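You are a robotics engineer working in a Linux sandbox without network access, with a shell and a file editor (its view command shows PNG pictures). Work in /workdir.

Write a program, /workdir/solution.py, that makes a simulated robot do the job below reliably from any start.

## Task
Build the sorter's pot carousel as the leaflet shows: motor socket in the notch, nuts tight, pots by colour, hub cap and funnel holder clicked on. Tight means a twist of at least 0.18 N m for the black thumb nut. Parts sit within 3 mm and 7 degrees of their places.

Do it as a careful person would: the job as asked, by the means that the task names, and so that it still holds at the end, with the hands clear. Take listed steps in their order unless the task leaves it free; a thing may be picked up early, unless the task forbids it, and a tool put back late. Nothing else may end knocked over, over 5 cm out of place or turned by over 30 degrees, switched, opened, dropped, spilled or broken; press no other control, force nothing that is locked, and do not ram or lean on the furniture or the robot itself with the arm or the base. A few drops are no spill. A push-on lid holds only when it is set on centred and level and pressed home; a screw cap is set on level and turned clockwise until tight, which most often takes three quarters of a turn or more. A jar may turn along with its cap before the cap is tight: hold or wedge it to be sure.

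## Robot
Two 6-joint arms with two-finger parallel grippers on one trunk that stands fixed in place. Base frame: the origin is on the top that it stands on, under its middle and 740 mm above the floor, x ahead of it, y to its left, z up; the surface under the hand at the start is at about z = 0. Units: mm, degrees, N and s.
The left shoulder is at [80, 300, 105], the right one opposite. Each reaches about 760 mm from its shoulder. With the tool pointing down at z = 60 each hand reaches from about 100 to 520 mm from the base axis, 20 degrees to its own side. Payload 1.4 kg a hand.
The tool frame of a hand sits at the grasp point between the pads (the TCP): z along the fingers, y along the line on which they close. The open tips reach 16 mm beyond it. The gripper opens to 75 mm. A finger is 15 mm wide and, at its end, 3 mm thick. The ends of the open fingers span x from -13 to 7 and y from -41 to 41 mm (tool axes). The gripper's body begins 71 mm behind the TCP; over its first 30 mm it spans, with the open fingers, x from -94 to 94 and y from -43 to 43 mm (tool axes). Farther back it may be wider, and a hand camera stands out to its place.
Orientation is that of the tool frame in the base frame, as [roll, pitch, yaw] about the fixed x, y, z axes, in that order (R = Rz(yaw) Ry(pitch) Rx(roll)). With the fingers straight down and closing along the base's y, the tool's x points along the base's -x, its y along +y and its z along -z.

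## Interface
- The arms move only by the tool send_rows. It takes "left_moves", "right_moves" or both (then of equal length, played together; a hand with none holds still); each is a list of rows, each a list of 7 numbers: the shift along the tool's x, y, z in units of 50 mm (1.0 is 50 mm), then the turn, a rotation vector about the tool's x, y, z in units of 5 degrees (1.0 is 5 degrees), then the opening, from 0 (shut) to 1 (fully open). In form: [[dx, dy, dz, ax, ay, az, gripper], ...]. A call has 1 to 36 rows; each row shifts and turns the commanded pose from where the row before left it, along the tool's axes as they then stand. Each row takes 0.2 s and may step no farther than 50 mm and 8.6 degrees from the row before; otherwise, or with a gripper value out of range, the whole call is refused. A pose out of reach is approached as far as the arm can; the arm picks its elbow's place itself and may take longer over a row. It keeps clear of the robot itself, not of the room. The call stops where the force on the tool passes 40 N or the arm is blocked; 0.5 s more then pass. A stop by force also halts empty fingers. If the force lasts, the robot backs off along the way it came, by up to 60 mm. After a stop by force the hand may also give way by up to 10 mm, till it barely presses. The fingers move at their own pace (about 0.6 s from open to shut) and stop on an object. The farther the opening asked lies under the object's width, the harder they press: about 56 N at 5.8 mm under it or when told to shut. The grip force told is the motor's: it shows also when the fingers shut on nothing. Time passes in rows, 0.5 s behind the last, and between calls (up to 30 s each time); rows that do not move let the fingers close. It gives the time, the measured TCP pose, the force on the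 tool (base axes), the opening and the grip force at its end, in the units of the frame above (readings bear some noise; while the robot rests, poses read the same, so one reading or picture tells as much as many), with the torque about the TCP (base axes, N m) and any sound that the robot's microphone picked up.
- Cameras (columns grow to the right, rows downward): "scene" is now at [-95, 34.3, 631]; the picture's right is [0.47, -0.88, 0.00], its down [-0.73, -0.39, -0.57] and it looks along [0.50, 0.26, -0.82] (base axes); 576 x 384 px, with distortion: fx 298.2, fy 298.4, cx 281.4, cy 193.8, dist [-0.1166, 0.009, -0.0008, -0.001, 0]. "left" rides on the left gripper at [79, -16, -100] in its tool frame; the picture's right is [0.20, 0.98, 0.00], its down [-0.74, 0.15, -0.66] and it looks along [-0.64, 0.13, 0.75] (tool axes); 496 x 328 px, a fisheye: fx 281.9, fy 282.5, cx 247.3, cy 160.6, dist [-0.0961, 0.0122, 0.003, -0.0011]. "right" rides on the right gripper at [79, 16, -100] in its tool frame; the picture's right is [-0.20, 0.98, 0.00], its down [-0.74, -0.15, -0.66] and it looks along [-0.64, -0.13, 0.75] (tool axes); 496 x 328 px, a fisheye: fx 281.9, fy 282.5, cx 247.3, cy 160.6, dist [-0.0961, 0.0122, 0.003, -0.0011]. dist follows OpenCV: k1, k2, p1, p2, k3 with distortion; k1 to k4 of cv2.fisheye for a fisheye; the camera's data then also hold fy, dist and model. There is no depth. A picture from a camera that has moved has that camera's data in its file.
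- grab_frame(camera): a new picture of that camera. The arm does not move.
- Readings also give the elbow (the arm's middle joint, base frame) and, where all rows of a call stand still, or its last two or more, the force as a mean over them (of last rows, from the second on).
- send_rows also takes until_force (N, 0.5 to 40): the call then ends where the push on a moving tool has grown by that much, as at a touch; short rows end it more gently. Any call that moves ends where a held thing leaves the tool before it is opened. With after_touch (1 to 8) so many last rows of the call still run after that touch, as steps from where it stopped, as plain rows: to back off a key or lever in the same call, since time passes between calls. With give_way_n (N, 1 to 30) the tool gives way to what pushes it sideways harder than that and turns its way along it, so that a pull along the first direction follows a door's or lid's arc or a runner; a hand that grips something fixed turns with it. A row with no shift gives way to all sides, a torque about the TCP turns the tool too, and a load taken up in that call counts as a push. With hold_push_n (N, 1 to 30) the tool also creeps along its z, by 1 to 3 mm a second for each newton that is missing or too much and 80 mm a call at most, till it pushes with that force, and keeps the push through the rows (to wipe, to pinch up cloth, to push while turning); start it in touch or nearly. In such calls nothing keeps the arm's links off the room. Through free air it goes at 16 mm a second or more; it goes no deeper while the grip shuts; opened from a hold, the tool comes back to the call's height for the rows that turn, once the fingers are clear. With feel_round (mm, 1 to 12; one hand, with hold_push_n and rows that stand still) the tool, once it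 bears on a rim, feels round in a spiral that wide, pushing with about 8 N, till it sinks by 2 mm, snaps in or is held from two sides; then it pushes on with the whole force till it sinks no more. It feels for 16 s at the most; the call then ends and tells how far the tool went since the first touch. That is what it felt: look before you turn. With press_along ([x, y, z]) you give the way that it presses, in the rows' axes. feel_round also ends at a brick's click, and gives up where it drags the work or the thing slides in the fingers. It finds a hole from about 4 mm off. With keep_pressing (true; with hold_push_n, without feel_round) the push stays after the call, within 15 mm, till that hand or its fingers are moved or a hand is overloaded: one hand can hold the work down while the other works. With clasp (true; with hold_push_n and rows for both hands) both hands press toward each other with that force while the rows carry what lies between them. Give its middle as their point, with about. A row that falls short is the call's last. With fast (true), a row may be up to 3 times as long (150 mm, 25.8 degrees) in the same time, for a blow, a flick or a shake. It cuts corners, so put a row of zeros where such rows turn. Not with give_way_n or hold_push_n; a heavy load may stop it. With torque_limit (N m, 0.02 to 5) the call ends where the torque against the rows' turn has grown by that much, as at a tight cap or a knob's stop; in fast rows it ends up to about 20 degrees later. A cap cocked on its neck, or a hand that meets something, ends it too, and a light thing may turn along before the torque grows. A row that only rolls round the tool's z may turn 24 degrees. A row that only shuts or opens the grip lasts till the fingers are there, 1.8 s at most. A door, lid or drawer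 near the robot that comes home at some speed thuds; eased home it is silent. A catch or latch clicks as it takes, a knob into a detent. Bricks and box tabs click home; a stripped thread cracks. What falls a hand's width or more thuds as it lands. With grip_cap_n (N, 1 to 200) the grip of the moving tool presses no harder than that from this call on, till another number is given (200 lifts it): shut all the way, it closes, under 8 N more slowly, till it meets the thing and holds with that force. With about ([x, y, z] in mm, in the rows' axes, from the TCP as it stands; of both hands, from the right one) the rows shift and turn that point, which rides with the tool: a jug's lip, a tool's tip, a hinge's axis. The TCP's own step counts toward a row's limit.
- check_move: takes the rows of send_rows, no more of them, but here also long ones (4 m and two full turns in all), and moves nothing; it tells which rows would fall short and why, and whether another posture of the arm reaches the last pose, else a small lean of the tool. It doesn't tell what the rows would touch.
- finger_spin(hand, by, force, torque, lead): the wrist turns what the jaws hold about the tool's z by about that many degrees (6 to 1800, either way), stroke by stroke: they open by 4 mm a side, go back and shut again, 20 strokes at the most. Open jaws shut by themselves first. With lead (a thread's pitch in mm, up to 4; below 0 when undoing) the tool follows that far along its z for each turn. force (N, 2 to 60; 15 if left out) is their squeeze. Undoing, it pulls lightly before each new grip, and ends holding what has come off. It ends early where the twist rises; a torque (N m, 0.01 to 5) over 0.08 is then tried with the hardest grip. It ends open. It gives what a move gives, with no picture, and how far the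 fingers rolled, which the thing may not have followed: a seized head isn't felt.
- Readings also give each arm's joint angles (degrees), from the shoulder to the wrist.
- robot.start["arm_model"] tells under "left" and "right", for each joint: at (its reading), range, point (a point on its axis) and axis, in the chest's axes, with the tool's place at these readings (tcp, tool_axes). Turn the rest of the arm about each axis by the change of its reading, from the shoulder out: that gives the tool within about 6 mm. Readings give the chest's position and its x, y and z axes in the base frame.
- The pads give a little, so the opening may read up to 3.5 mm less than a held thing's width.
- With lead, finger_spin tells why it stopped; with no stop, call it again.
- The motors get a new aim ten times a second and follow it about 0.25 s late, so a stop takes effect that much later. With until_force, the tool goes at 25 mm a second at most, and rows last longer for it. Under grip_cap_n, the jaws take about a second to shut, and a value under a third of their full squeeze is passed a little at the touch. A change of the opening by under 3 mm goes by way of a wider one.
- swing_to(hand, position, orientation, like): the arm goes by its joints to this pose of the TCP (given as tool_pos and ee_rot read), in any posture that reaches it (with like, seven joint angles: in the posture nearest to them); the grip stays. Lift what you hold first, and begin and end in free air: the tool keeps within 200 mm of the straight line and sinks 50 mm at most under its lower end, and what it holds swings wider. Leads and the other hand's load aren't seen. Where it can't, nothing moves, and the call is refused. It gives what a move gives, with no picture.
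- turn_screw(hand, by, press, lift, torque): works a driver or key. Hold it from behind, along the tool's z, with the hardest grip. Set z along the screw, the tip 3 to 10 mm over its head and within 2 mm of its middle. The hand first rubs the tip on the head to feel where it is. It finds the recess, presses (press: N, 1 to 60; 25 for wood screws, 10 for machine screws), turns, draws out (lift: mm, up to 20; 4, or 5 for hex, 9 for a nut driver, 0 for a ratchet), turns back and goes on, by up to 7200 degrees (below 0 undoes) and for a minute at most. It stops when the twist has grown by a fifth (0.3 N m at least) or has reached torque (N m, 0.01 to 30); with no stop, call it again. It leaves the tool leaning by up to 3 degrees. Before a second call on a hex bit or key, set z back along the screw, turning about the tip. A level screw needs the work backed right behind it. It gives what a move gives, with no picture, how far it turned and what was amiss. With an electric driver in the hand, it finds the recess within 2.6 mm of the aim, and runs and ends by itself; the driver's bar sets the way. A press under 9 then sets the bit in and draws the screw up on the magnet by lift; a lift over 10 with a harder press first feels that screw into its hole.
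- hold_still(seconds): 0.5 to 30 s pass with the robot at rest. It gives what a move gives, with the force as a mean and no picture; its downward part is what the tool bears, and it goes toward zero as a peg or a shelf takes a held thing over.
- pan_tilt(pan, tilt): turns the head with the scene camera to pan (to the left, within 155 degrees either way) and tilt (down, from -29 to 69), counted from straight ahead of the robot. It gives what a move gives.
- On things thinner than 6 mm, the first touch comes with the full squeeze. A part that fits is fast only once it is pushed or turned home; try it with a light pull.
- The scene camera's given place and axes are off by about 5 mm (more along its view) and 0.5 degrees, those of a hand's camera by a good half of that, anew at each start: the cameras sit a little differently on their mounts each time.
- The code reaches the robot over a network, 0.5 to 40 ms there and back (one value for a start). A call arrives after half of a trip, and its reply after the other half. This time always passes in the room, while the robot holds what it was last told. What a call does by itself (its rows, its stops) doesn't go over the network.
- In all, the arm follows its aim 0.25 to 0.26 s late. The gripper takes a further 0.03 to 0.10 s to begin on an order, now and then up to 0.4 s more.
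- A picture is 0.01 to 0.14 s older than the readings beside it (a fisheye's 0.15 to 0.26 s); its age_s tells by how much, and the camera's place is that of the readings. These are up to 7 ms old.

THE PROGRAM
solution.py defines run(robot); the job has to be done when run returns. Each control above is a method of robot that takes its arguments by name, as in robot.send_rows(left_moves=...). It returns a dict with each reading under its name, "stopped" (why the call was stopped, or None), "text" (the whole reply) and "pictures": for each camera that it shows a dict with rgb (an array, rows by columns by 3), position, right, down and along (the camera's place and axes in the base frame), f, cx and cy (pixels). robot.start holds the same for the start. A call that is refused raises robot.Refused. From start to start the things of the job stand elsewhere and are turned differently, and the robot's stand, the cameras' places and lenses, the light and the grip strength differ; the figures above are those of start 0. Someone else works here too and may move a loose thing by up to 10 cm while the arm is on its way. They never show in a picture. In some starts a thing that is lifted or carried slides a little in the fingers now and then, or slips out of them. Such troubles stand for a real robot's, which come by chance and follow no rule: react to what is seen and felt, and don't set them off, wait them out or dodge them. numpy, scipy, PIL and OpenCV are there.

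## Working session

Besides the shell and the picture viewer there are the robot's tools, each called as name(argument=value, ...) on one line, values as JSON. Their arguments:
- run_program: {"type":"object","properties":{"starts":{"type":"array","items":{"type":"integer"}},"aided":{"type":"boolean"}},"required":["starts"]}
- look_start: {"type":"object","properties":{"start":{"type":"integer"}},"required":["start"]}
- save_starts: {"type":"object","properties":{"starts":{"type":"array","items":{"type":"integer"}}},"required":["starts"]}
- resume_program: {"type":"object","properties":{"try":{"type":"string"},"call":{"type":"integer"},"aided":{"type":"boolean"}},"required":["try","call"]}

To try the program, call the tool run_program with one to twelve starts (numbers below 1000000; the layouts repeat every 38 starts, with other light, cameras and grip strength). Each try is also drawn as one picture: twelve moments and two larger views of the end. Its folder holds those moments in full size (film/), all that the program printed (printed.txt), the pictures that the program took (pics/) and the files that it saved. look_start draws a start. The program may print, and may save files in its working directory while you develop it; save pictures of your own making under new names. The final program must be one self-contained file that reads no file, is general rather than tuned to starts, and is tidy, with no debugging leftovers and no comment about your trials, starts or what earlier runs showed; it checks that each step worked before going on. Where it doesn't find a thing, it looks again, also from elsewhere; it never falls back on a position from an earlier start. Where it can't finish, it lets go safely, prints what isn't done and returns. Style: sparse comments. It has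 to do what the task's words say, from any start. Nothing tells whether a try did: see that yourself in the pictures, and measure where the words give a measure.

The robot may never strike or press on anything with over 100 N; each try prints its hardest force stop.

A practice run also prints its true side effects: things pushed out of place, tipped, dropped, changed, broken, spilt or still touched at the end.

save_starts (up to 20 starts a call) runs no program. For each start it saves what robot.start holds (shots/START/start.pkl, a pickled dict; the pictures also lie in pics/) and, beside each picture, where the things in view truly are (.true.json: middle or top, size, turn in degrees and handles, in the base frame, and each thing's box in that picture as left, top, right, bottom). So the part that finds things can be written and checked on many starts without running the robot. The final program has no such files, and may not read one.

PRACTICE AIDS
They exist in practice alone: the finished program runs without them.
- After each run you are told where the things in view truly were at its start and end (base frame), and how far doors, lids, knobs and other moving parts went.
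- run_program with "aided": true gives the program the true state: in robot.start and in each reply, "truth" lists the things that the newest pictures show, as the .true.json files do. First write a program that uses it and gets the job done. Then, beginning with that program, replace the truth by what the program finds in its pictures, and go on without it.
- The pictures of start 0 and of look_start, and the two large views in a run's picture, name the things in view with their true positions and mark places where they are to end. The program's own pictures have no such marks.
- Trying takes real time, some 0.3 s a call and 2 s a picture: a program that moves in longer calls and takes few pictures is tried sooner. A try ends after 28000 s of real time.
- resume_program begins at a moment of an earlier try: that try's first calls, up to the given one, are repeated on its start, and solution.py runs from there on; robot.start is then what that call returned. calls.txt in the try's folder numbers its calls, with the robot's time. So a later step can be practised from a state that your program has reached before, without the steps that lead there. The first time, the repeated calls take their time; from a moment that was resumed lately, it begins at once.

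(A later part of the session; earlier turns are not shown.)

```bash
cd /workdir && cat prog/80_job.py
```

```text
# ---------------------------------------------------------------- picking, placing and the whole job

UP = np.array([0, 0, 1.0])
SEARCH = [(0, 0)] * 2 + [p[:2] for r, n in ((0.8, 4), (1.6, 6)) for p in ring(r, 0, n=n)]
STUD_SEARCH = [(0, 1.0), (0, -1.0), (1.8, 0), (-1.8, 0)] + [p[:2] for p in ring(2.7, 0, n=8)[[1, 5, 3, 7, 0, 4, 2, 6]]]
PUSHES = {'cap': Grip((0, 0, 16), 0, -2), 'holder': Grip((0, 0, 20), 13, -2, range(0, 360, 90))}
STEP = 7.5


class Job(Body):
    def __init__(self, robot):
        super().__init__(robot)
        self.done, self.barred, self.stops = [], [], 0

    def approach(self, part, hand, grasp, opening):
        """Brings the open fingers round a part, with a look at each stage. Tells whether it stayed in its place."""
        world = self.world
        self.park(OTHER[hand])
        self.arms[hand].opening = opening
        for back, rise in ((0, 75), (22, 0)):
            self.travel(hand, self.over(hand, world.pose(part) @ grasp, rise, back), settle=not rise)
            if part.parent is not None:
                self.see_assembly(hand, part)
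            elif not self.sight(hand, part):
                return False
        self.reach(hand, world.pose(part) @ grasp)
        self.look(hand, part)
        if norm(untwist(world.between(part, hand)[0] @ inv(grasp))[:3]) > 1.5:
            self.reach(hand, world.pose(part) @ grasp)
        return True

    def see_assembly(self, hand, *wanted):
        """Looks at some parts and at the base, which must be in its place if it is in sight."""
        world, base = self.world, self.world.parts['base']
        scores = self.look(hand, base, *wanted)
        built = [part for part in world.family(base) if part in scores]
        if max(scores[part] for part in built) < 0.6 and any(world.in_sight(self.view, part) for part in built):
            raise Lost(base)
        return scores

    def pick(self, part, hand, grip, grasp):
        world, arm = self.world, self.arms[hand]
        if not self.approach(part, hand, grasp, min(grip.width + SPREAD, 75)):
            return False
        arm.grip(0)
        self.trace('gripped', world.opening[hand], grip.width)
        if abs(world.opening[hand] + 1 - grip.width) > 3.5:
            arm.grip(min(grip.width + SPREAD, 75))
            raise Trouble(f'the fingers missed the {part.name}')
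        world.attach(part, hand)
        world.loosen(part, (0.7, 1.5, 0.5, 1.5, 1, 1.5))
        world.centre(part, hand, grip.point)
        self.lift(hand, LIFT)
        self.see_held(hand)
        return True

    def lift(self, hand, rise):
        arm, room, tool = self.arms[hand], Room(self.world, hand), self.world.pose(hand)
        way = room.joints(shift(0, 0, np.linspace(0, rise, 2 + int(rise / 15))) @ tool)
        way = np.clip(arm.q + way[1:] - way[0], LOW + 2, HIGH - 2)
        if not arm.send(arm.glide(way[np.isfinite(way).all(1)], 0.5), rest=2):
            raise Trouble(f'the {hand} arm was stopped')

    def see_held(self, hand, scores=None):
        """Makes sure of how the held part sits, looking wider if it has slid."""
        part = self.world.held(hand)
        if not (scores or self.look(hand, part))[part]:
            self.trace('slid?')
            self.world.see(self.view, part, 2.5 * SLID)

    def seat(self, part):
        """The part that carries this one, and the place on it."""
        parts, name = self.world.parts, sort_of(part)
        host = parts[{'turntable': 'motor', 'cap': 'turntable', 'pot': 'turntable', 'funnel': 'holder'}.get(name, 'base')]
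        seat = inv(SEATS.get(host.name, np.eye(4))) @ SEATS[part.name]
        if name == 'pot':
            seat = rz(-90 * np.round(heading(self.world.between(parts['base'], host)[0]) / 90)) @ seat
        return host, seat

    def ease(self, hand, goals, rise):
        """The cost of setting the held part down at each of these poses."""
        room, part = Room(self.world, hand), self.world.held(hand)
        tool = goals @ inv(self.world.between(hand, part)[0])
        q = [room.joints(T) for T in (tool, shift(0, 0, rise) @ tool, tool @ shift(0, 0, -22))]
        cost = strain(q[0], 1) + 0.3 * strain(q[1], -4) + 0.1 * strain(q[2], -6)
        for k in range(3):
            ok = np.isfinite(cost)
            if ok.any():
                tips, rest = room.clearance(q[k][ok], min(self.world.opening[hand] + SPREAD, 75))
                cost[ok] += squeeze(np.maximum(tips, 0.3 + np.minimum(tips + 2.5, 0)), rest) * (0.3 if k else 1)
        return cost

    def best_turn(self, part, hand, goal, rise):
        """Of the yaws that look alike, the one that suits the arm best."""
        turns = np.arange(0, 360, 360 // (part.kind.turns or 72))
        cost = self.ease(hand, goal @ rz(turns), rise)
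        if not np.isfinite(cost.min()):
            raise Trouble(f'the {part.name} cannot be set down as it is held')
        if sort_of(part) == 'nut':
            cost = cost + 0.2 * sum(np.minimum(np.roll(cost, k), 4) for k in range(1, 13))
        return rz(turns[np.argmin(cost)])

    def set_down(self, part, hand, goal=None):
        """Puts the held part on the table: at the goal, or else wherever that is easiest."""
        world, arm = self.world, self.arms[hand]
        if goal is None:
            poses, _, extra = staging(world, Room(world, hand), part)
            cost = extra + self.ease(hand, poses, LIFT) + norm(poses[:, :3, 3] - world.pose(part)[:3, 3], axis=1) / 300
            goal = poses[np.argmin(cost)]
        goal = goal @ self.best_turn(part, hand, goal, LIFT)

        def tool(height):
            return shift(0, 0, height) @ goal @ inv(world.between(hand, part)[0])

        self.travel(hand, self.over(hand, tool(10), 30))
        self.see_held(hand)
        self.reach(hand, tool(6), 2.5)
        arm.send(arm.glide([world.joints(hand, tool(-3))], 0.15), rest=2)
        T = world.pose(part)
        T = shift(*T[:2, 3] - goal[:2, 3], 0) @ goal
        world.put(part, T, doubts(world, part, T) * (0.4, 0.4, 1, 1, 1, 0.4))
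        self.back_off(hand)
        part.sure &= part.name != 'funnel'
        self.sight(hand, part)

    def back_off(self, hand):
        world, arm = self.world, self.arms[hand]
        arm.opening = min(world.opening[hand] + SPREAD, 75) if arm.opening == 0 else arm.opening
        arm.send([arm.q + arm.sag(arm.q)], rest=4)
        arm.send(arm.glide([self.over(hand, world.pose(hand), 0, 22)], 0.4), rest=2)

    def aligned(self, part, hand, host, seat, height, aside=(0, 0)):
        """The tool pose that has the held part over its seat."""
        return self.world.pose(host) @ seat @ shift(*aside, height) @ inv(self.world.between(hand, part)[0])

    def misfit(self, part, hand, host, seat):
        """Looks how far the held part is from its seat."""
        self.see_held(hand, self.see_assembly(hand, part, host))
        return untwist(inv(seat) @ self.world.between(host, part)[0])

    def dip(self, hand, tool, depth):
        """Comes to rest just over a tool pose, then sinks softly by the shoulder alone, which keeps the aim."""
        arm, q = self.arms[hand], self.world.joints(hand, tool)
        nod = np.eye(6)[1] / jacobian(hand, q, fk(hand, q)[:3, 3])[2, 1]
        if not arm.settle([q + 5 * nod], 0.4, 0.5):
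            raise Trouble(f'the {hand} arm was stopped')
        arm.send([arm.aim - k * nod + np.eye(6)[1] * FRICTION for k in np.linspace(3, 5 + depth, 4)], rest=2)

    def insert(self, part, hand, host, seat):
        """Lowers the held part through each place where it may catch, looking and trying aside until it passes."""
        job, gates = (part, hand, host, seat), GATES[sort_of(part)]
        for rise in (40, 8):
            self.travel(hand, self.over(hand, self.aligned(*job, gates[0] + 6), rise), settle=rise < 10)
            self.misfit(*job)
        if sort_of(part) == 'nut':
            return self.feel_stud(*job)
        for gate in gates:
            depth = 12 if part.name == 'holder' else min(gate - 1, 8)
            for aside in SEARCH:
                self.dip(hand, self.aligned(*job, gate, aside), depth)
                error = self.misfit(*job)
                self.trace('gate', gate, aside, error)
                if error[2] < gate - min(depth / 2, 3.3):
                    break
            else:
                raise Trouble(f'the {part.name} does not go in')
        arm = self.arms[hand]
        arm.send(arm.glide([self.world.joints(hand, self.aligned(*job, 0))], 0.2), rest=1)
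        self.press(hand, self.aligned(*job, 0), self.world.pose(host) @ seat, 28 if part.name in PUSHES else 5)

    def feel_stud(self, *job):
        """Sets the held nut on its stud with different aims, until the stud draws it to the same spot twice."""
        landings, gate = [], GATES['nut'][0]
        for aside in np.array(STUD_SEARCH):
            self.dip(job[1], self.aligned(*job, gate, aside), 4)
            error = self.misfit(*job)[:3]
            self.trace('gate', gate, aside, error)
            if norm(error[:2]) < 3.5 and abs(error[2] - gate + 1) < 2:
                if any(norm(error - spot) < 0.7 and norm(aside - aim) > 1.6 for aim, spot in landings):
                    return
                landings.append((aside, error))
        raise Trouble(f'the {job[0].name} does not go on its stud')

    def press(self, hand, tool, T, most):
        """Bears down at the origin of T, ever harder up to a force or until something clicks."""
        arm, q = self.arms[hand], self.world.joints(hand, tool)
        point = (fk(hand, q) @ inv(tool) @ T)[:3, 3]
        for force in np.linspace(0, most, 1 + int(np.ceil(most / 6)))[1:]:
            if arm.clicked and most > 6 or not arm.send(np.linspace(arm.aim, arm.pushing(q, point, -force * UP), 4)[1:], rest=2):
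                break
            self.trace('press', force, arm.miss(q), arm.clicked)
        arm.send(np.linspace(arm.aim, arm.pushing(q, point, -UP), 4)[1:], rest=1)

    def push_home(self, part):
        """Clicks a part on that sits in its place, with the finger tips."""
        world, push = self.world, PUSHES[part.name]
        grasps = Grasps(part, [push])
        cost = np.array([grasps.costs(Room(world, hand, [part], parked=True), world.pose(part), 5) for hand in world.hands])
        if not np.isfinite(cost.min()):
            raise Trouble(f'no hand can press the {part.name} home')
        h, k = np.unravel_index(np.argmin(cost), cost.shape)
        hand, arm, pose = world.hands[h], self.arms[world.hands[h]], grasps.pose[k]
        tool = shift(0, 0, 6 * abs(np.sin(np.radians(grasps.lean[k])))) @ pose
        self.approach(part, hand, tool, push.width + 3.0)
        arm.clicked = False
        self.press(hand, world.pose(part) @ shift(0, 0, -4) @ tool, world.pose(part) @ shift(*push.point), 28)
        self.back_off(hand)
        if not arm.clicked:
            raise Trouble(f'the {part.name} does not click')

    def release(self, part, hand, host, seat):
        """Lets go, and checks that the part sits in its place."""
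        world = self.world
        world.attach(part, host)
        world.loosen(part, (1, 1, 1.5, 1.5, 1.5, 1.5))
        world.tie(host, part, seat, (2, 2, 2, 3, 3, 3))
        self.back_off(hand)
        seen = self.see_assembly(hand, part)[part]
        error = untwist(inv(seat) @ world.between(host, part)[0])
        self.trace('released', seen, error)
        turn = abs(error[5]) if part.kind.turns else 0
        if not seen or norm(error[:2]) > 3 or error[2] > 3 + 3 * (part.name in PUSHES) or max(norm(error[3:5]), turn) > 6.5:
            world.attach(part, None)
            world.loosen(part, (2, 2, 2, 4, 4, 4))
            raise Trouble(f'the {part.name} does not sit in its place')
        world.tie(host, part, seat, (0.4, 0.4, 0.2, 0.2, 0.2, 1.0))

    def free_turns(self, nut, hand, tool):
        """Which of these tool poses round a nut, given from its seat, are clear at both ends of its thread."""
        room, free = Room(self.world, hand, [nut], parked=True), np.ones(len(tool), bool)
        for height in (0, 6):
            q = room.joints(self.world.pose(self.world.parts['base']) @ SEATS[nut.name] @ shift(0, 0, height) @ tool)
            free &= np.isfinite(strain(q)) & (slack(q) > 5) & (np.abs(q[:, 4] - 90) < 55)
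            for opening in (25, 37):
                if free.any():
                    tips, rest = room.clearance(q[free], opening)
                    free[free] = (tips > 1.5) & (rest > 5)
        return free

    def stroke(self, nut, hand):
        """The worth of the best clockwise stroke that a hand can make round a nut, and its tool poses from the seat."""
        best = (0.0, None)
        for lean in (0, 6, -6, 12, -12, 18, 24, 30, 36):
            tool = nut.kind.grips[0].pose(np.arange(360, 0, -STEP), lean)
            free = np.tile(self.free_turns(nut, hand, tool), 2)
            runs = [np.argmin(np.r_[free[k:k + 19], False]) for k in range(len(tool))]
            k = int(np.argmax(runs))
            worth = runs[k] * STEP / (1 + abs(lean) / 25)
            if runs[k] > 3 and worth > best[0]:
                best = worth, np.roll(tool, -k, 0)[:runs[k]]
        return best

    def sweep(self, hand, opening, poses, **options):
        """Sets the fingers, then goes through tool poses that lie a step apart."""
        arm, way = self.arms[hand], np.array([self.world.joints(hand, T) for T in poses])
        lead = 0.8 * FRICTION * np.clip(np.diff([arm.q, *way], axis=0) / 0.2, -1, 1)
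        first, arm.opening = [arm.aim] * (opening != arm.opening), opening
        return arm.send(first + [q + arm.sag(q) + d for q, d in zip(way, lead)], rest=1, **options)

    def start_nut(self, nut, hand):
        """Gives a nut that is held on its stud the first turn."""
        world, base = self.world, self.world.parts['base']
        now = inv(SEATS[nut.name]) @ world.between(base, nut)[0]
        tool = rz(heading(now) - STEP * np.arange(1, 13)) @ inv(world.between(hand, nut)[0])
        count = np.argmin(np.r_[self.free_turns(nut, hand, tool), False])
        if count:
            self.sweep(hand, 0, world.pose(base) @ SEATS[nut.name] @ shift(0, 0, now[2, 3] - 2) @ tool[:count])
        self.trace('started', count)

    def whirl(self, hand, poses, most):
        """Quick strokes through the poses and back, up to so many degrees. Gives the degrees, or 0 if it was stopped."""
        arm, span = self.arms[hand], (len(poses) - 1) * STEP
        way = np.array([self.world.joints(hand, T) for T in poses])
        way = np.array([np.interp(np.linspace(0, span, 1 + len(way) // 2), STEP * np.arange(len(way)), q) for q in way.T]).T
        aims, lead = way + [arm.sag(q) for q in way], 0.8 * FRICTION * np.clip(np.gradient(way, axis=0) / 0.4, -1, 1)
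        count = int(np.clip(most / span, 1, 17 // len(way)))
        rows, openings = [*aims + lead, *(aims - lead)[::-1]] * count, [37] + ([21.5] * len(way) + [37] * len(way)) * count
        return count * span * arm.send(rows, 1, openings[:len(rows)], fast=True, torque_limit=0.3)

    def tighten(self, nut):
        """Turns a nut down in strokes, quick ones first, until the twist stops the hand twice in a row."""
        world, base, seat = self.world, self.world.parts['base'], SEATS[nut.name]
        plans = {hand: self.stroke(nut, hand) for hand in world.hands}
        hand = max(plans, key=lambda h: plans[h][0] * (1.4 if h == self.view.camera else 1))
        arm, tool = self.arms[hand], plans[hand][1]
        if tool is None:
            raise Trouble(f'no hand can turn the {nut.name}')
        self.trace('stroke', hand, len(tool) * STEP, plans[hand][0])
        world.attach(nut, base, -heading(world.between(base, nut)[0]))
        self.approach(nut, hand, tool[0], 37)
        stops = 0
        for count in range(45):
            height = max((inv(seat) @ world.between(base, nut)[0])[2, 3], 0)
            poses = world.pose(base) @ seat @ shift(0, 0, height - 0.3) @ tool
            if count % 4 == 3 and not arm.adrift:
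                arm.swing(arm.aim)
            turned = self.whirl(hand, poses, (height - 0.5) * 360) if height > 0.8 and not arm.adrift else None
            if not turned:
                if arm.adrift:
                    self.sweep(hand, 37, poses[:self.nearest(hand, poses) + 1][::-1])
                    arm.swing(arm.aim)
                through = self.sweep(hand, 0, poses[1:], torque_limit=0.25)
                stopped, gripped = not through and 'torque' in str(arm.reply['stopped']), world.opening[hand]
                at = self.nearest(hand, poses)
                turned, stops = at * STEP, (stops + 1) * (stopped and height < 1)
                self.trace('turn', at, height, world.opening[hand], arm.reply[hand + '_ft_torque'])
                self.sweep(hand, 37, poses[:at + 1][::-1] if stops < 2 else poses[at:at + 1])
                if abs(gripped - 24.5) > 3.5:
                    raise Trouble(f'the fingers missed the {nut.name}')
            world.put(nut, seat @ shift(0, 0, max(height - turned / 360, 0)), (0.1, 0.1, 0.3, 0.1, 0.1, 0.1), base)
            world.loosen(base, (1, 1, 0.02, 0.02, 0.02, 1))
            if stops == 2:
                self.back_off(hand)
                self.see_assembly(hand, nut)
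                self.trace('tight', untwist(inv(seat) @ world.between(base, nut)[0]))
                return
            if turned > 60 or stops or count % 3 == 0:
                self.see_assembly(hand, nut)
                self.trace('whirled', turned, height, untwist(inv(seat) @ world.between(base, nut)[0])[2], untwist(world.pose(base))[[0, 1, 5]], untwist(inv(tool[0]) @ world.between(nut, hand)[0]))
        raise Trouble(f'the {nut.name} does not get tight')

    def nearest(self, hand, poses):
        return int(np.argmin(norm(poses[:, :3, :3] - self.world.pose(hand)[:3, :3], axis=(1, 2))))

    def advance(self, part):
        """Takes the next step toward having a part mounted. Tells whether it is done."""
        world, base = self.world, self.world.parts['base']
        for thing in (base, part):
            if thing.T is None:
                self.locate(thing)
        host, seat = self.seat(part)
        if part.parent is host:
            (self.tighten if sort_of(part) == 'nut' else self.push_home)(part)
            return True
        if part.parent not in SIDE:
            if not part.sure and part.name in ('motor', 'funnel'):
                self.inspect(part)
            hand, grip, grasp, stop = next_leg(world, part, world.pose(host) @ seat, self.barred, 5 * 2 ** self.stops)
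            self.trace('leg', part.name, hand, stop is not None)
            self.barred.append((hand, world.pose(part) @ grasp))
            if not self.pick(part, hand, grip, grasp):
                self.barred.pop()
                return False
            if stop is not None:
                self.set_down(part, hand, stop)
                self.barred, self.stops = [], self.stops + 1
                return False
        hand, arm = part.parent, self.arms[part.parent]
        seat = seat @ self.best_turn(part, hand, world.pose(host) @ seat, GATES[sort_of(part)][0] + 6)
        arm.clicked = False
        self.insert(part, hand, host, seat)
        if sort_of(part) == 'nut':
            self.start_nut(part, hand)
            seat = seat @ shift(0, 0, 5.5)
        self.release(part, hand, host, seat)
        return sort_of(part) != 'nut' and (arm.clicked or part.name not in PUSHES)

    def recover(self, trouble):
        """Frees the hands after some trouble, and finds again what is lost."""
        world = self.world
        for hand in world.hands:
            part = world.held(hand)
            if part:
                self.lift(hand, 30)
                if not isinstance(trouble, Lost):
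                    self.set_down(part, hand)
            elif np.min(Room(world, hand).clearance(self.arms[hand].q, self.spread(hand))) < 8:
                self.back_off(hand)
        if isinstance(trouble, Lost):
            hand = self.view.camera
            self.lift(hand, 50)
            self.look(hand)
            trouble.part.sure = False
            if not find(world, [self.view], trouble.part, self.middle(trouble.part)):
                self.locate(trouble.part)

    def mount(self, part):
        """Works on a part until it is mounted, or gives up with the last trouble."""
        trouble, last = None, 'it takes too many steps'
        self.barred, self.stops = [], 0
        for _ in range(14):
            try:
                if trouble:
                    self.recover(trouble)
                    trouble = None
                if self.advance(part):
                    return
            except (Trouble, self.robot.Refused) as error:
                self.trace('TROUBLE', error)
                trouble = last = error
        raise Trouble(f'the {part.name} could not be mounted ({last})')

    def build(self):
        for arm in self.arms.values():
            arm.swing(arm.q + (0, -6, -10, -3, 0, 0))
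        self.survey()
        for name in SEATS:
            self.mark(name)
            self.mount(self.world.parts[name])
            self.done.append(name)
        self.mark('end')

    def leave(self, hand):
        """Puts down what the hand still holds and takes it out of the way."""
        part = self.world.held(hand)
        try:
            if part:
                self.set_down(part, hand)
            self.park(hand)
        except (Trouble, self.robot.Refused) as error:
            print(f'The {hand} hand is not parked: {error}.')


def run(robot):
    job = Job(robot)
    try:
        job.build()
    except (Trouble, robot.Refused) as error:
        print(f'Stopped: {error}.')
    for hand in job.world.hands:
        job.leave(hand)
    missing = [name for name in SEATS if name not in job.done]
    print(f'Not done: {", ".join(missing)}.' if missing else 'The carousel is built.')
```

```bash
cd /workdir && cat prog/10_geom.py prog/20_shapes.py
```

```text
"""Builds the pot carousel: finds the parts by their shapes, then sets each one in place under the hand's camera."""
import cv2
import numpy as np
from scipy.spatial.transform import Rotation

# ---------------------------------------------------------------- geometry and kinematics (mm, degrees)

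SIDE = {'left': 1.0, 'right': -1.0}
OTHER = {'left': 'right', 'right': 'left'}
LOW = np.array([-148., -88, 2, -88, 2, -118])
HIGH = np.array([173., 118, 175, 88, 178, 118])
norm = np.linalg.norm


def shift(x=0.0, y=0.0, z=0.0):
    p = np.stack(np.broadcast_arrays(x, y, z), -1)
    T = np.tile(np.eye(4), p.shape[:-1] + (1, 1))
    T[..., :3, 3] = p
    return T


def spin(axis, angle):
    a, i, j = np.radians(angle), (axis + 1) % 3, (axis + 2) % 3
    T = np.tile(np.eye(4), np.shape(a) + (1, 1))
    T[..., i, i] = T[..., j, j] = np.cos(a)
    T[..., j, i], T[..., i, j] = np.sin(a), -np.sin(a)
    return T


def rx(angle):
    return spin(0, angle)


def ry(angle):
    return spin(1, angle)


def rz(angle):
    return spin(2, angle)


def frame(R, p=(0, 0, 0)):
    T = np.eye(4)
    T[:3, :3], T[:3, 3] = R, p
    return T


def inv(T):
    return np.linalg.inv(T)


def apply(T, P):
    return P @ np.swapaxes(T[..., :3, :3], -1, -2) + (T[..., None, :3, 3] if T.ndim > 2 else T[:3, 3])


def unit(v):
    return v / (norm(v, axis=-1, keepdims=True) + 1e-12)


def wrap(a, period=360.0):
    return (a + period / 2) % period - period / 2


def ramp(v, lo, hi):
    return np.clip((v - lo) / (hi - lo), 0, 1)


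def twist(v):
    """The pose of a shift and a rotation vector."""
    return frame(Rotation.from_rotvec(v[3:], degrees=True).as_matrix(), v[:3])


def untwist(T):
    return np.r_[T[:3, 3], Rotation.from_matrix(T[:3, :3]).as_rotvec(degrees=True)]


def adjoint(T):
    A = np.kron(np.eye(2), T[:3, :3])
    A[:3, 3:] = np.radians(np.cross(T[:3, 3], T[:3, :3].T).T)
    return A


def heading(T):
    return np.degrees(np.arctan2(T[..., 1, 0] - T[..., 0, 1], T[..., 0, 0] + T[..., 1, 1]))


def tilt(T):
    return np.degrees(np.arccos(np.clip(T[..., 2, 2], -1, 1)))


LINKS = [shift(60, 0, 64.1), shift(20, 0, 41), shift(0, 0, 264), shift(-60, 0, 245), shift(0, 0, 74.1), shift()]
TCP = shift(44, 0, 166.3)
AXES = [2, 1, 1, 1, 0, 2]


def chain(hand, q):
    """Frames of the six links and of the tool."""
    s = SIDE[hand]
    angles = (q - (0, 0, 0, 0, 90, 0)) * (-s, 1, 1, 1, -s, -s)
    frames = [shift(0, 300 * s, 0)]
    for j in range(6):
        frames.append(frames[-1] @ LINKS[j] @ spin(AXES[j], angles[..., j]))
    return frames[1:] + [frames[-1] @ TCP]


def fk(hand, q):
    return chain(hand, q)[-1]


def joint_axes(hand, q):
    """Points on the joints' axes, and their directions."""
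    s, frames = SIDE[hand], chain(hand, q)[:6]
    directions = np.array([T[:3, k] for T, k in zip(frames, AXES)]) * np.c_[[-s, 1, 1, 1, -s, -s]]
    return np.array([T[:3, 3] for T in frames]), directions


def jacobian(hand, q, point):
    """Shift of a point that rides with the tool, and the tool's turn, for a degree of each joint."""
    at, direction = joint_axes(hand, q)
    return np.c_[np.radians(np.cross(direction, point - at)), direction].T


def ik(hand, T):
    """Joint angles for tool poses; NaN where the arm is too short."""
    s = SIDE[hand]
    w = (T @ inv(TCP))[..., :3, 3] - (60, 300 * s, 105.1)
    azimuth = np.degrees(np.arctan2(w[..., 1], w[..., 0]))
    M = rz(-azimuth) @ T
    pitch = np.arctan2(M[..., 0, 2], M[..., 2, 2])
    u, v = np.hypot(w[..., 0], w[..., 1]) - 20 - 74.1 * np.sin(pitch), w[..., 2] - 74.1 * np.cos(pitch)
    fore = np.hypot(60, 245)
    c = (u * u + v * v - 264 ** 2 - fore ** 2) / (2 * 264 * fore)
    bend = np.arccos(np.where(np.abs(c) < 0.985, c, np.nan))
    q2 = np.degrees(np.arctan2(u, v) - np.arctan2(fore * np.sin(bend), 264 + fore * c))
    q3 = np.degrees(bend + np.arctan2(60, 245))
    return np.stack([-s * azimuth, q2, q3, wrap(np.degrees(pitch) - q2 - q3),
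                     90 + s * np.degrees(np.arcsin(np.clip(M[..., 1, 2], -1, 1))),
                     -s * np.degrees(np.arctan2(M[..., 1, 0], M[..., 1, 1]))], -1)


def slack(q):
    """Degrees left to the nearest joint limit."""
    return np.nan_to_num(np.minimum(q - LOW, HIGH - q).min(-1), nan=-90.0)


def outreach(q):
    """How far the wrist lies ahead of the first joint's axis."""
    a, b, c = np.moveaxis(np.radians(np.cumsum(q[..., 1:4], -1)), -1, 0)
    return 20 + 264 * np.sin(a) + 245 * np.sin(b) - 60 * np.cos(b) + 74.1 * np.sin(c)


def gravity(hand, q, load):
    """The weight's torque on each joint in N m, with a load in kg at the TCP."""
    frames, (at, direction) = chain(hand, q), joint_axes(hand, q)
    masses = [(1, 1.47, (0, 0, 132)), (2, 0.98, (-54, 0, 121)), (3, 0.47, (0, 0, 55)), (4, 0.4, (0, 0, 0)),
              (5, 0.73, (12, 0, 70)), (6, load, (0, 0, 0))]
    torque = np.zeros(6)
    for link, mass, centre in masses:
        lever = apply(frames[link], np.array(centre)) - at
        torque[:link + 1] += (direction * np.cross(lever, (0, 0, -9.81e-3 * mass))).sum(1)[:link + 1]
    return torque


def camera_mount(hand):
    s = SIDE[hand]
    along = unit(np.array([-0.6438, 0.1297 * s, 0.7541]))
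    down = unit(np.cross(along, (0.1996 * s, 0.9799, 0.0019 * s)))
    return frame(np.c_[np.cross(down, along), down, along], (78.7, -15.6 * s, -100.1))


# ---------------------------------------------------------------- shapes: skins to see, solids to keep clear of

PAINTS = ['none', 'teal', 'orange', 'red', 'yellow', 'green', 'blue', 'brass', 'black', 'dark', 'plain']


def ring(r, z, x=0.0, y=0.0, n=32):
    a, r = np.arange(n) * 2 * np.pi / n, r * (1 + 3.3 / n ** 2)
    return np.c_[x + r * np.cos(a), y + r * np.sin(a), np.full(n, float(z))]


def square(hx, hy, z, x=0.0, y=0.0, n=4):
    a = (np.arange(n) + (0.5 if n == 4 else 0)) * 2 * np.pi / n
    m = np.maximum(np.abs(np.cos(a)), np.abs(np.sin(a)))
    return np.c_[x + hx * np.cos(a) / m, y + hy * np.sin(a) / m, np.full(n, float(z))]


def rounded(hx, hy, r, z, n=3):
    a = np.radians(np.linspace(0, 90, n))
    corner = np.c_[hx - r + r * np.cos(a), hy - r + r * np.sin(a), np.full(n, float(z))]
    return np.vstack([corner, corner[::-1] * (-1, 1, 1), corner * (-1, -1, 1), corner[::-1] * (1, -1, 1)])


def skin(loops, paint):
    """Quads between loops that run from the bottom's middle, up the outside, to the top's middle."""
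    L = np.array(loops, float)
    M = np.roll(L, -1, 1)
    quads = np.stack([L[:-1], M[:-1], M[1:], L[1:]], 2)
    paint = [paint] * len(quads) if isinstance(paint, str) else paint
    return quads, np.repeat([[PAINTS.index(p)] for p in paint], L.shape[1], 1)


def lathe(profile, paint, x=0.0, y=0.0, n=32):
    return skin([ring(r, z, x, y, n) for r, z in profile], paint)


def tube(inner, outer, z0, z1, paint, x=0.0, y=0.0, n=32):
    return lathe([(inner, z0), (outer, z0), (outer, z1), (inner, z1), (inner, z0)], paint, x, y, n)


def rod(r, z0, z1, paint, x=0.0, y=0.0, n=24):
    return lathe([(0, z0), (r, z0), (r, z1), (0, z1)], paint, x, y, n)


def block(x0, x1, y0, y1, z0, z1, paint):
    x, y, hx, hy = (x0 + x1) / 2, (y0 + y1) / 2, (x1 - x0) / 2, (y1 - y0) / 2
    return skin([square(k * hx, k * hy, z, x, y) for k, z in ((0, z0), (1, z0), (1, z1), (0, z1))], paint)


def box(x0, x1, y0, y1, z0, z1, corner=0.0):
    return [(x0 + x1) / 2, (y0 + y1) / 2, (z0 + z1) / 2, (x1 - x0) / 2, (y1 - y0) / 2, (z1 - z0) / 2, corner]


def drum(r, z0, z1, x=0.0, y=0.0):
    return box(x - r, x + r, y - r, y + r, z0, z1, r)


class Shape:
    def __init__(self, skins):
        faces, paints, ends, sides, n = [], [], [], [], 0
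        for quads, paint in skins:
            k = n + np.arange(paint.size).reshape(paint.shape)
            n += paint.size
            faces.append(quads.reshape(-1, 4, 3))
            paints.append(paint.ravel())
            ends += [quads[:, :, :2].reshape(-1, 2, 3), quads[:, :, 1:3].reshape(-1, 2, 3)]
            sides += [np.c_[k.ravel(), np.roll(k, 1, 0).ravel()], np.c_[k.ravel(), np.roll(k, -1, 1).ravel()]]
        self.skins, self.faces, self.paint = skins, np.vstack(faces), np.concatenate(paints)
        self.ends, self.sides = np.vstack(ends), np.vstack(sides)
        self.normal = unit(np.cross(self.faces[:, 2] - self.faces[:, 0], self.faces[:, 3] - self.faces[:, 1]))
        self.level = (self.faces.mean(1) * self.normal).sum(1)
        a, b = self.sides.T
        self.sharp = ((self.normal[a] * self.normal[b]).sum(1) < 0.8) | (self.paint[a] != self.paint[b])
        self.points = np.unique(self.faces.reshape(-1, 3).round(2), axis=0)
        self.middle = (self.points.min(0) + self.points.max(0)) / 2
        self.radius = norm(self.points - self.middle, axis=1).max()

    def facing(self, eye):
        return self.normal @ eye > self.level

    def cast(self, eye, rays):
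        """Distance and face of the first hit along unit rays from the eye."""
        dist, face = np.full(len(rays), np.inf), np.zeros(len(rays), int)
        c = self.middle - eye
        near = np.flatnonzero(c @ c - np.maximum(rays @ c, 0) ** 2 < self.radius ** 2 if norm(c) > self.radius
                              else np.ones(len(rays)))
        if len(near):
            front = np.flatnonzero(self.facing(eye))
            V, d = self.faces[front] - eye, rays[near].astype(np.float32)
            W = np.cross(V, np.roll(V, -1, 1)).astype(np.float32)
            i, j = np.nonzero((d @ W[:, 0].T <= 0) & (d @ W[:, 1].T <= 0) & (d @ W[:, 2].T <= 0) & (d @ W[:, 3].T <= 0))
            N = self.normal[front[j]]
            t = (self.level[front[j]] - N @ eye) / np.minimum((rays[near[i]] * N).sum(1), -1e-9)
            order = np.argsort(-t)
            dist[near[i[order]]], face[near[i[order]]] = t[order], front[j[order]]
        return dist, face


def joined(shapes):
    return Shape([(apply(T, quads), paint) for shape, T in shapes for quads, paint in shape.skins])


def finger_shape(side):
    rows = [(-72, 3, -85, 3, 27, 27), (-38.1, 6.75, -54.5, 2.75, 18, 16), (-11.15, 6.65, -29.7, 0.98, 6.95, 6),
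            (3.67, 6.73, -16.2, 0.11, 4.3, 3), (15.9, 5.95, -4.74, 0.09, 2.79, 1.5)]
    L = np.array([[(f, i, z), (f, o, z), (b, ob, z), (b, i, z)] for z, f, b, i, o, ob in rows])
    L = np.array([[L[0].mean(0)] * 4, *L, [L[-1].mean(0)] * 4]) * (1, side, 1)
    return Shape([skin(L[:, ::side], 'dark')])


FINGERS = {side: finger_shape(side) for side in (-1, 1)}
PALM = Shape([block(-90, 4, -66, 66, -105, -61, 'dark')])
BRACKET = Shape([block(0, 100, -36, 36, -130, -88, 'dark'), block(-85, 0, -42, 42, -165, -105, 'dark')])
LIMBS = [Shape([skin([rounded(k * hx, k * hy, k * 14, z, 2) + (x, 0, 0)
                      for k, (z, x, hx, hy) in zip([0, *[1] * len(rows), 0], [rows[0], *rows, rows[-1]])], 'dark')]) for rows in (
    [(-15, 0, 34, 34), (30, 15, 38, 38), (68, 20, 25, 38)], [(0, 0, 30, 34), (110, 0, 25, 26), (250, 0, 30, 34)],
    [(-36, 0, 22, 38), (0, -15, 48, 42), (50, -45, 46, 40), (110, -60, 28, 32), (270, -60, 30, 32)],
    [(-34, 0, 34, 40), (100, 0, 34, 40)], [(-34, 0, 58, 36), (45, 0, 58, 36)])]
FOOT = Shape([block(-39, 39, -103, 103, 0, 5, 'dark'), rod(36, 5, 50, 'dark', n=12)])
MAST = Shape([rod(62, 0, 40, 'dark', -20, n=12)])


class Grip:
    """The fingers close across the part's y turned by an azimuth, so far ahead of a point and so deep past it."""

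    def __init__(self, point, width, depth, azimuths=range(0, 360, 15), leans=range(-24, 49, 6), ahead=0, cost=0.0):
        self.point, self.width, self.depth, self.ahead = np.array(point, float), width, depth, ahead
        self.azimuths, self.leans, self.cost = list(azimuths), list(leans), cost + (ahead / 25) ** 2

    def pose(self, azimuth, lean):
        return shift(*self.point) @ rz(azimuth) @ shift(self.ahead) @ ry(180.0 - lean) @ shift(-0.5, 0, self.depth - 16)


class Kind:
    """What a part looks like and how it is held; turns is the number of yaws that look alike, 0 if round."""

    def __init__(self, skins, solids, paint=None, grips=(), turns=1, mass=0.02, rough=False):
        self.shape, self.solids, self.paint = Shape(skins), np.array(solids, float), paint
        self.grips, self.turns, self.mass, self.rough = grips, turns, mass, rough


def base_kind():
    skins = [block(-40, 90, -25, 25, 0, 5, 'plain'), block(-85, 135, -70, 70, 5, 20.8, 'plain'),
             block(-32, 32, -63, -49, 20.8, 21, 'plain'),
             block(-25.4, 25.4, 22, 25.4, 20.8, 34.2, 'teal'), block(95.6, 128.4, -19.5, 19.5, 20.8, 25, 'teal'),
             block(103.1, 120.9, -8.9, 8.9, 25, 171, 'plain'), block(106.1, 117.9, -5.9, 5.9, 171, 186.3, 'plain')]
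    solids = [box(-85, 135, -70, 70, 0, 21), box(-26, 26, -26, 26, 21, 35), box(95, 129, -20, 20, 21, 25),
              box(103, 121, -9, 9, 21, 171), box(106, 118, -6, 6, 171, 187)]
    for s in (-1, 1):
        skins += [block(*sorted((22 * s, 25.4 * s)), -25.4, 22, 20.8, 34.2, 'teal'),
                  block(*sorted((10.2 * s, 22 * s)), -25.4, -22, 20.8, 34.2, 'teal'),
                  lathe([(0, 20.8), (6, 20.8), (6, 61), (2.8, 61), (2.8, 73.4), (0, 73.4)], 'plain', 50 * s, n=16)]
        solids += [drum(6, 21, 61, 50 * s), drum(3, 61, 74, 50 * s)]
    return Kind(skins, solids, 'teal')


def motor_kind():
    body = [rounded(21, 21, 3.2, z, 2) * (k, k, 1) for k, z in ((0, 0), (1, 0), (1, 9.1), (1, 30.6), (1, 40), (0, 40))]
    skins = [skin(body, ['plain', 'plain', 'dark', 'plain', 'plain']), rod(10.25, 40.1, 65.9, 'brass'),
             block(-6.9, 6.9, -6.9, 6.9, 65.9, 85.9, 'brass'), rod(3.5, 85.9, 97, 'plain', n=16),
             block(-7.8, 7.8, -27.9, -21, 0, 8.7, 'plain'), block(-14.2, 14.2, -21.2, -21, 11.9, 27.9, 'plain')]
    solids = [box(-21, 21, -21, 21, 0, 40), box(-8, 8, -28, -21, 0, 9), drum(10, 40, 86), drum(3.5, 86, 97)]
    return Kind(skins, solids, 'brass', [Grip((0, 0, 56), 20.5, 9)], mass=0.3)


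def plate_kind():
    skins = [skin([ring(r, 0, x, n=24), square(half, 20.9, 0, x, n=24), square(half, 20.9, 6, x, n=24),
                   ring(r, 6, x, n=24), ring(r, 0, x, n=24)], 'teal')
             for x, half, r in ((0, 38, 11.9), (-50, 12, 3.7), (50, 12, 3.7))]
    grips = [Grip((0, 0, 3), 42, depth, (0, 180), ahead=x, cost=cost)
             for depth, cost in ((5.5, 0), (1.8, 0.5), (0.2, 2)) for x in (0, -14, 14, -28, 28)]
    return Kind(skins, [box(-62, 62, -21, 21, 0, 6)], 'teal', grips, 2, 0.035)


def turntable_kind():
    hole = [square(7.1, 7.1, z, n=64) for z in (0, 22)]
    outside = [ring(r, z, n=64) for r, z in ((88.1, 0), (88.1, 4), (17, 4), (17, 22))]
    seats = [(59, 0), (0, 59), (-59, 0), (0, -59)]
    skins = [skin([hole[0], *outside, hole[1], hole[0]], 'plain')] + [tube(21.6, 24.3, 4, 11.2, 'plain', *p) for p in seats]
    solids = [drum(88, 0, 4), drum(17, 4, 22)] + [drum(24.5, 4, 11, *p) for p in seats]
    return Kind(skins, solids, None, [Grip((0, 0, 15), 34, 7)], 4, 0.12)


def holder_kind():
    socket = skin([square(k, k, z) for k, z in ((6.2, 0), (11, 0), (11, 20), (6.2, 20), (6.2, 0))], 'teal')
    skins = [tube(21.8, 26.8, 0, 6.4, 'teal', -53), block(-29, -11, -8, 8, 0, 6.4, 'teal'), socket]
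    solids = [drum(27, 0, 6.5, -53), box(-29, -11, -8, 8, 0, 6.5), box(-11, 11, -11, 11, 0, 20)]
    grips = [Grip((0, 0, 11.5), 22, 7, (0, 180)), Grip((0, 0, 14.5), 22, 5, (90, 270)),
             Grip((-53, 0, 3.2), 53.6, -0.5, [a + b for a in (0, 180) for b in range(-45, 46, 15)], cost=7)]
    return Kind(skins, solids, 'teal', grips)


def funnel_kind():
    profile = [(7, 0), (9, 0), (9, 5.8), (21, 22), (21, 31.8), (24, 31.8), (24, 46), (22, 46), (19.2, 22), (7, 5.8), (7, 0)]
    solids = [drum(10, 0, 8), drum(16, 8, 16), drum(21, 16, 32), drum(24, 32, 46)]
    grips = [Grip((0, 0, 39.5), 48, 5.5, leans=[*range(-108, -24, 12), *range(-24, 48, 6), *range(48, 120, 12)]),
             Grip((0, 0, 38), 48, 3, leans=[*range(-156, -119, 12), *range(120, 157, 12)])]
    return Kind([lathe(profile, 'orange')], solids, 'orange', grips, 0)


def pot_kind(colour):
    return Kind([lathe([(0, 0), (19.8, 0), (22.4, 36), (20.2, 36), (0, 16)], colour)], [drum(20.5, 0, 12), drum(22, 12, 36)],
                colour, [Grip((0, 0, 29), 43, 9)], 0)


def nut_kind():
    profile = [(3.4, 0), (6.9, 0), (6.9, 4), (12.85, 4), (12.85, 14), (3.4, 14), (3.4, 0)]
    grips = [Grip((0, 0, 9.5), 25.5, 4.5, leans=range(-18, 19, 6)), Grip((0, 0, 9.5), 25.5, 4.5, leans=(-24, 24, 30, 36, 42), cost=2.5)]
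    return Kind([lathe(profile, 'black', n=24)], [drum(7, 0, 4), drum(13, 4, 14)], 'black', grips, 0)


def cap_kind():
    profile = [(0, 0), (8.2, 0), (8.2, 3.3), (11.8, 3.3), (11.8, 16), (0, 16)]
    return Kind([lathe(profile, 'orange')], [drum(8.5, 0, 4), drum(12, 4, 16)], 'orange', [Grip((0, 0, 10), 24, 5.5)], 0)


def tray_kind(turns, skins=(), solids=()):
    loops = [rounded(140 - k, 145 - k, 12 - k, z) for k, z in ((0, 0), (0, 10), (2.5, 10), (2.5, 4))]
    walls = [box(-140, 140, *sorted((141 * s, 145 * s)), 0, 10) for s in (-1, 1)]
    walls += [box(*sorted((136 * s, 140 * s)), -145, 145, 0, 10) for s in (-1, 1)]
    return Kind([skin([loops[0] * (0, 0, 1), *loops, loops[-1] * (0, 0, 1)], 'plain'), *skins],
                [box(-140, 140, -145, 145, 0, 4), *walls, *solids], turns=turns, rough=True)


COLOURS = {'blue': 270, 'green': 180, 'yellow': 90, 'red': 0}
KINDS = {
    'base': base_kind(), 'motor': motor_kind(), 'plate': plate_kind(), 'turntable': turntable_kind(),
    'holder': holder_kind(), 'funnel': funnel_kind(), 'first nut': nut_kind(), 'second nut': nut_kind(),
    'cap': cap_kind(),
    **{f'{colour} pot': pot_kind(colour) for colour in COLOURS},
    'grey tray': tray_kind(2),
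    'white tray': tray_kind(1, [tube(21, 24, 4, 40, 'plain', 88, -88)],
                            [drum(25, 4, 40, 88, -88), box(-38, 22, -4, 4, 4, 12), box(-38, 22, 66, 74, 4, 12)]),
    'basket': Kind([skin([rounded(170 * k, 130 * k, 25 * k, z) for k, z in ((0, 0), (0.93, 0), (1, 80), (0, 80))], 'plain')],
                   [box(-170, 170, -130, 130, 0, 80, 20), box(-140, 140, -100, 100, 80, 125, 40)], turns=2, rough=True),
    'leaflet': Kind([block(0, 2, -210, 210, 0, 297, 'plain')], [box(0, 40, -210, 210, 0, 297)], rough=True),
}
```

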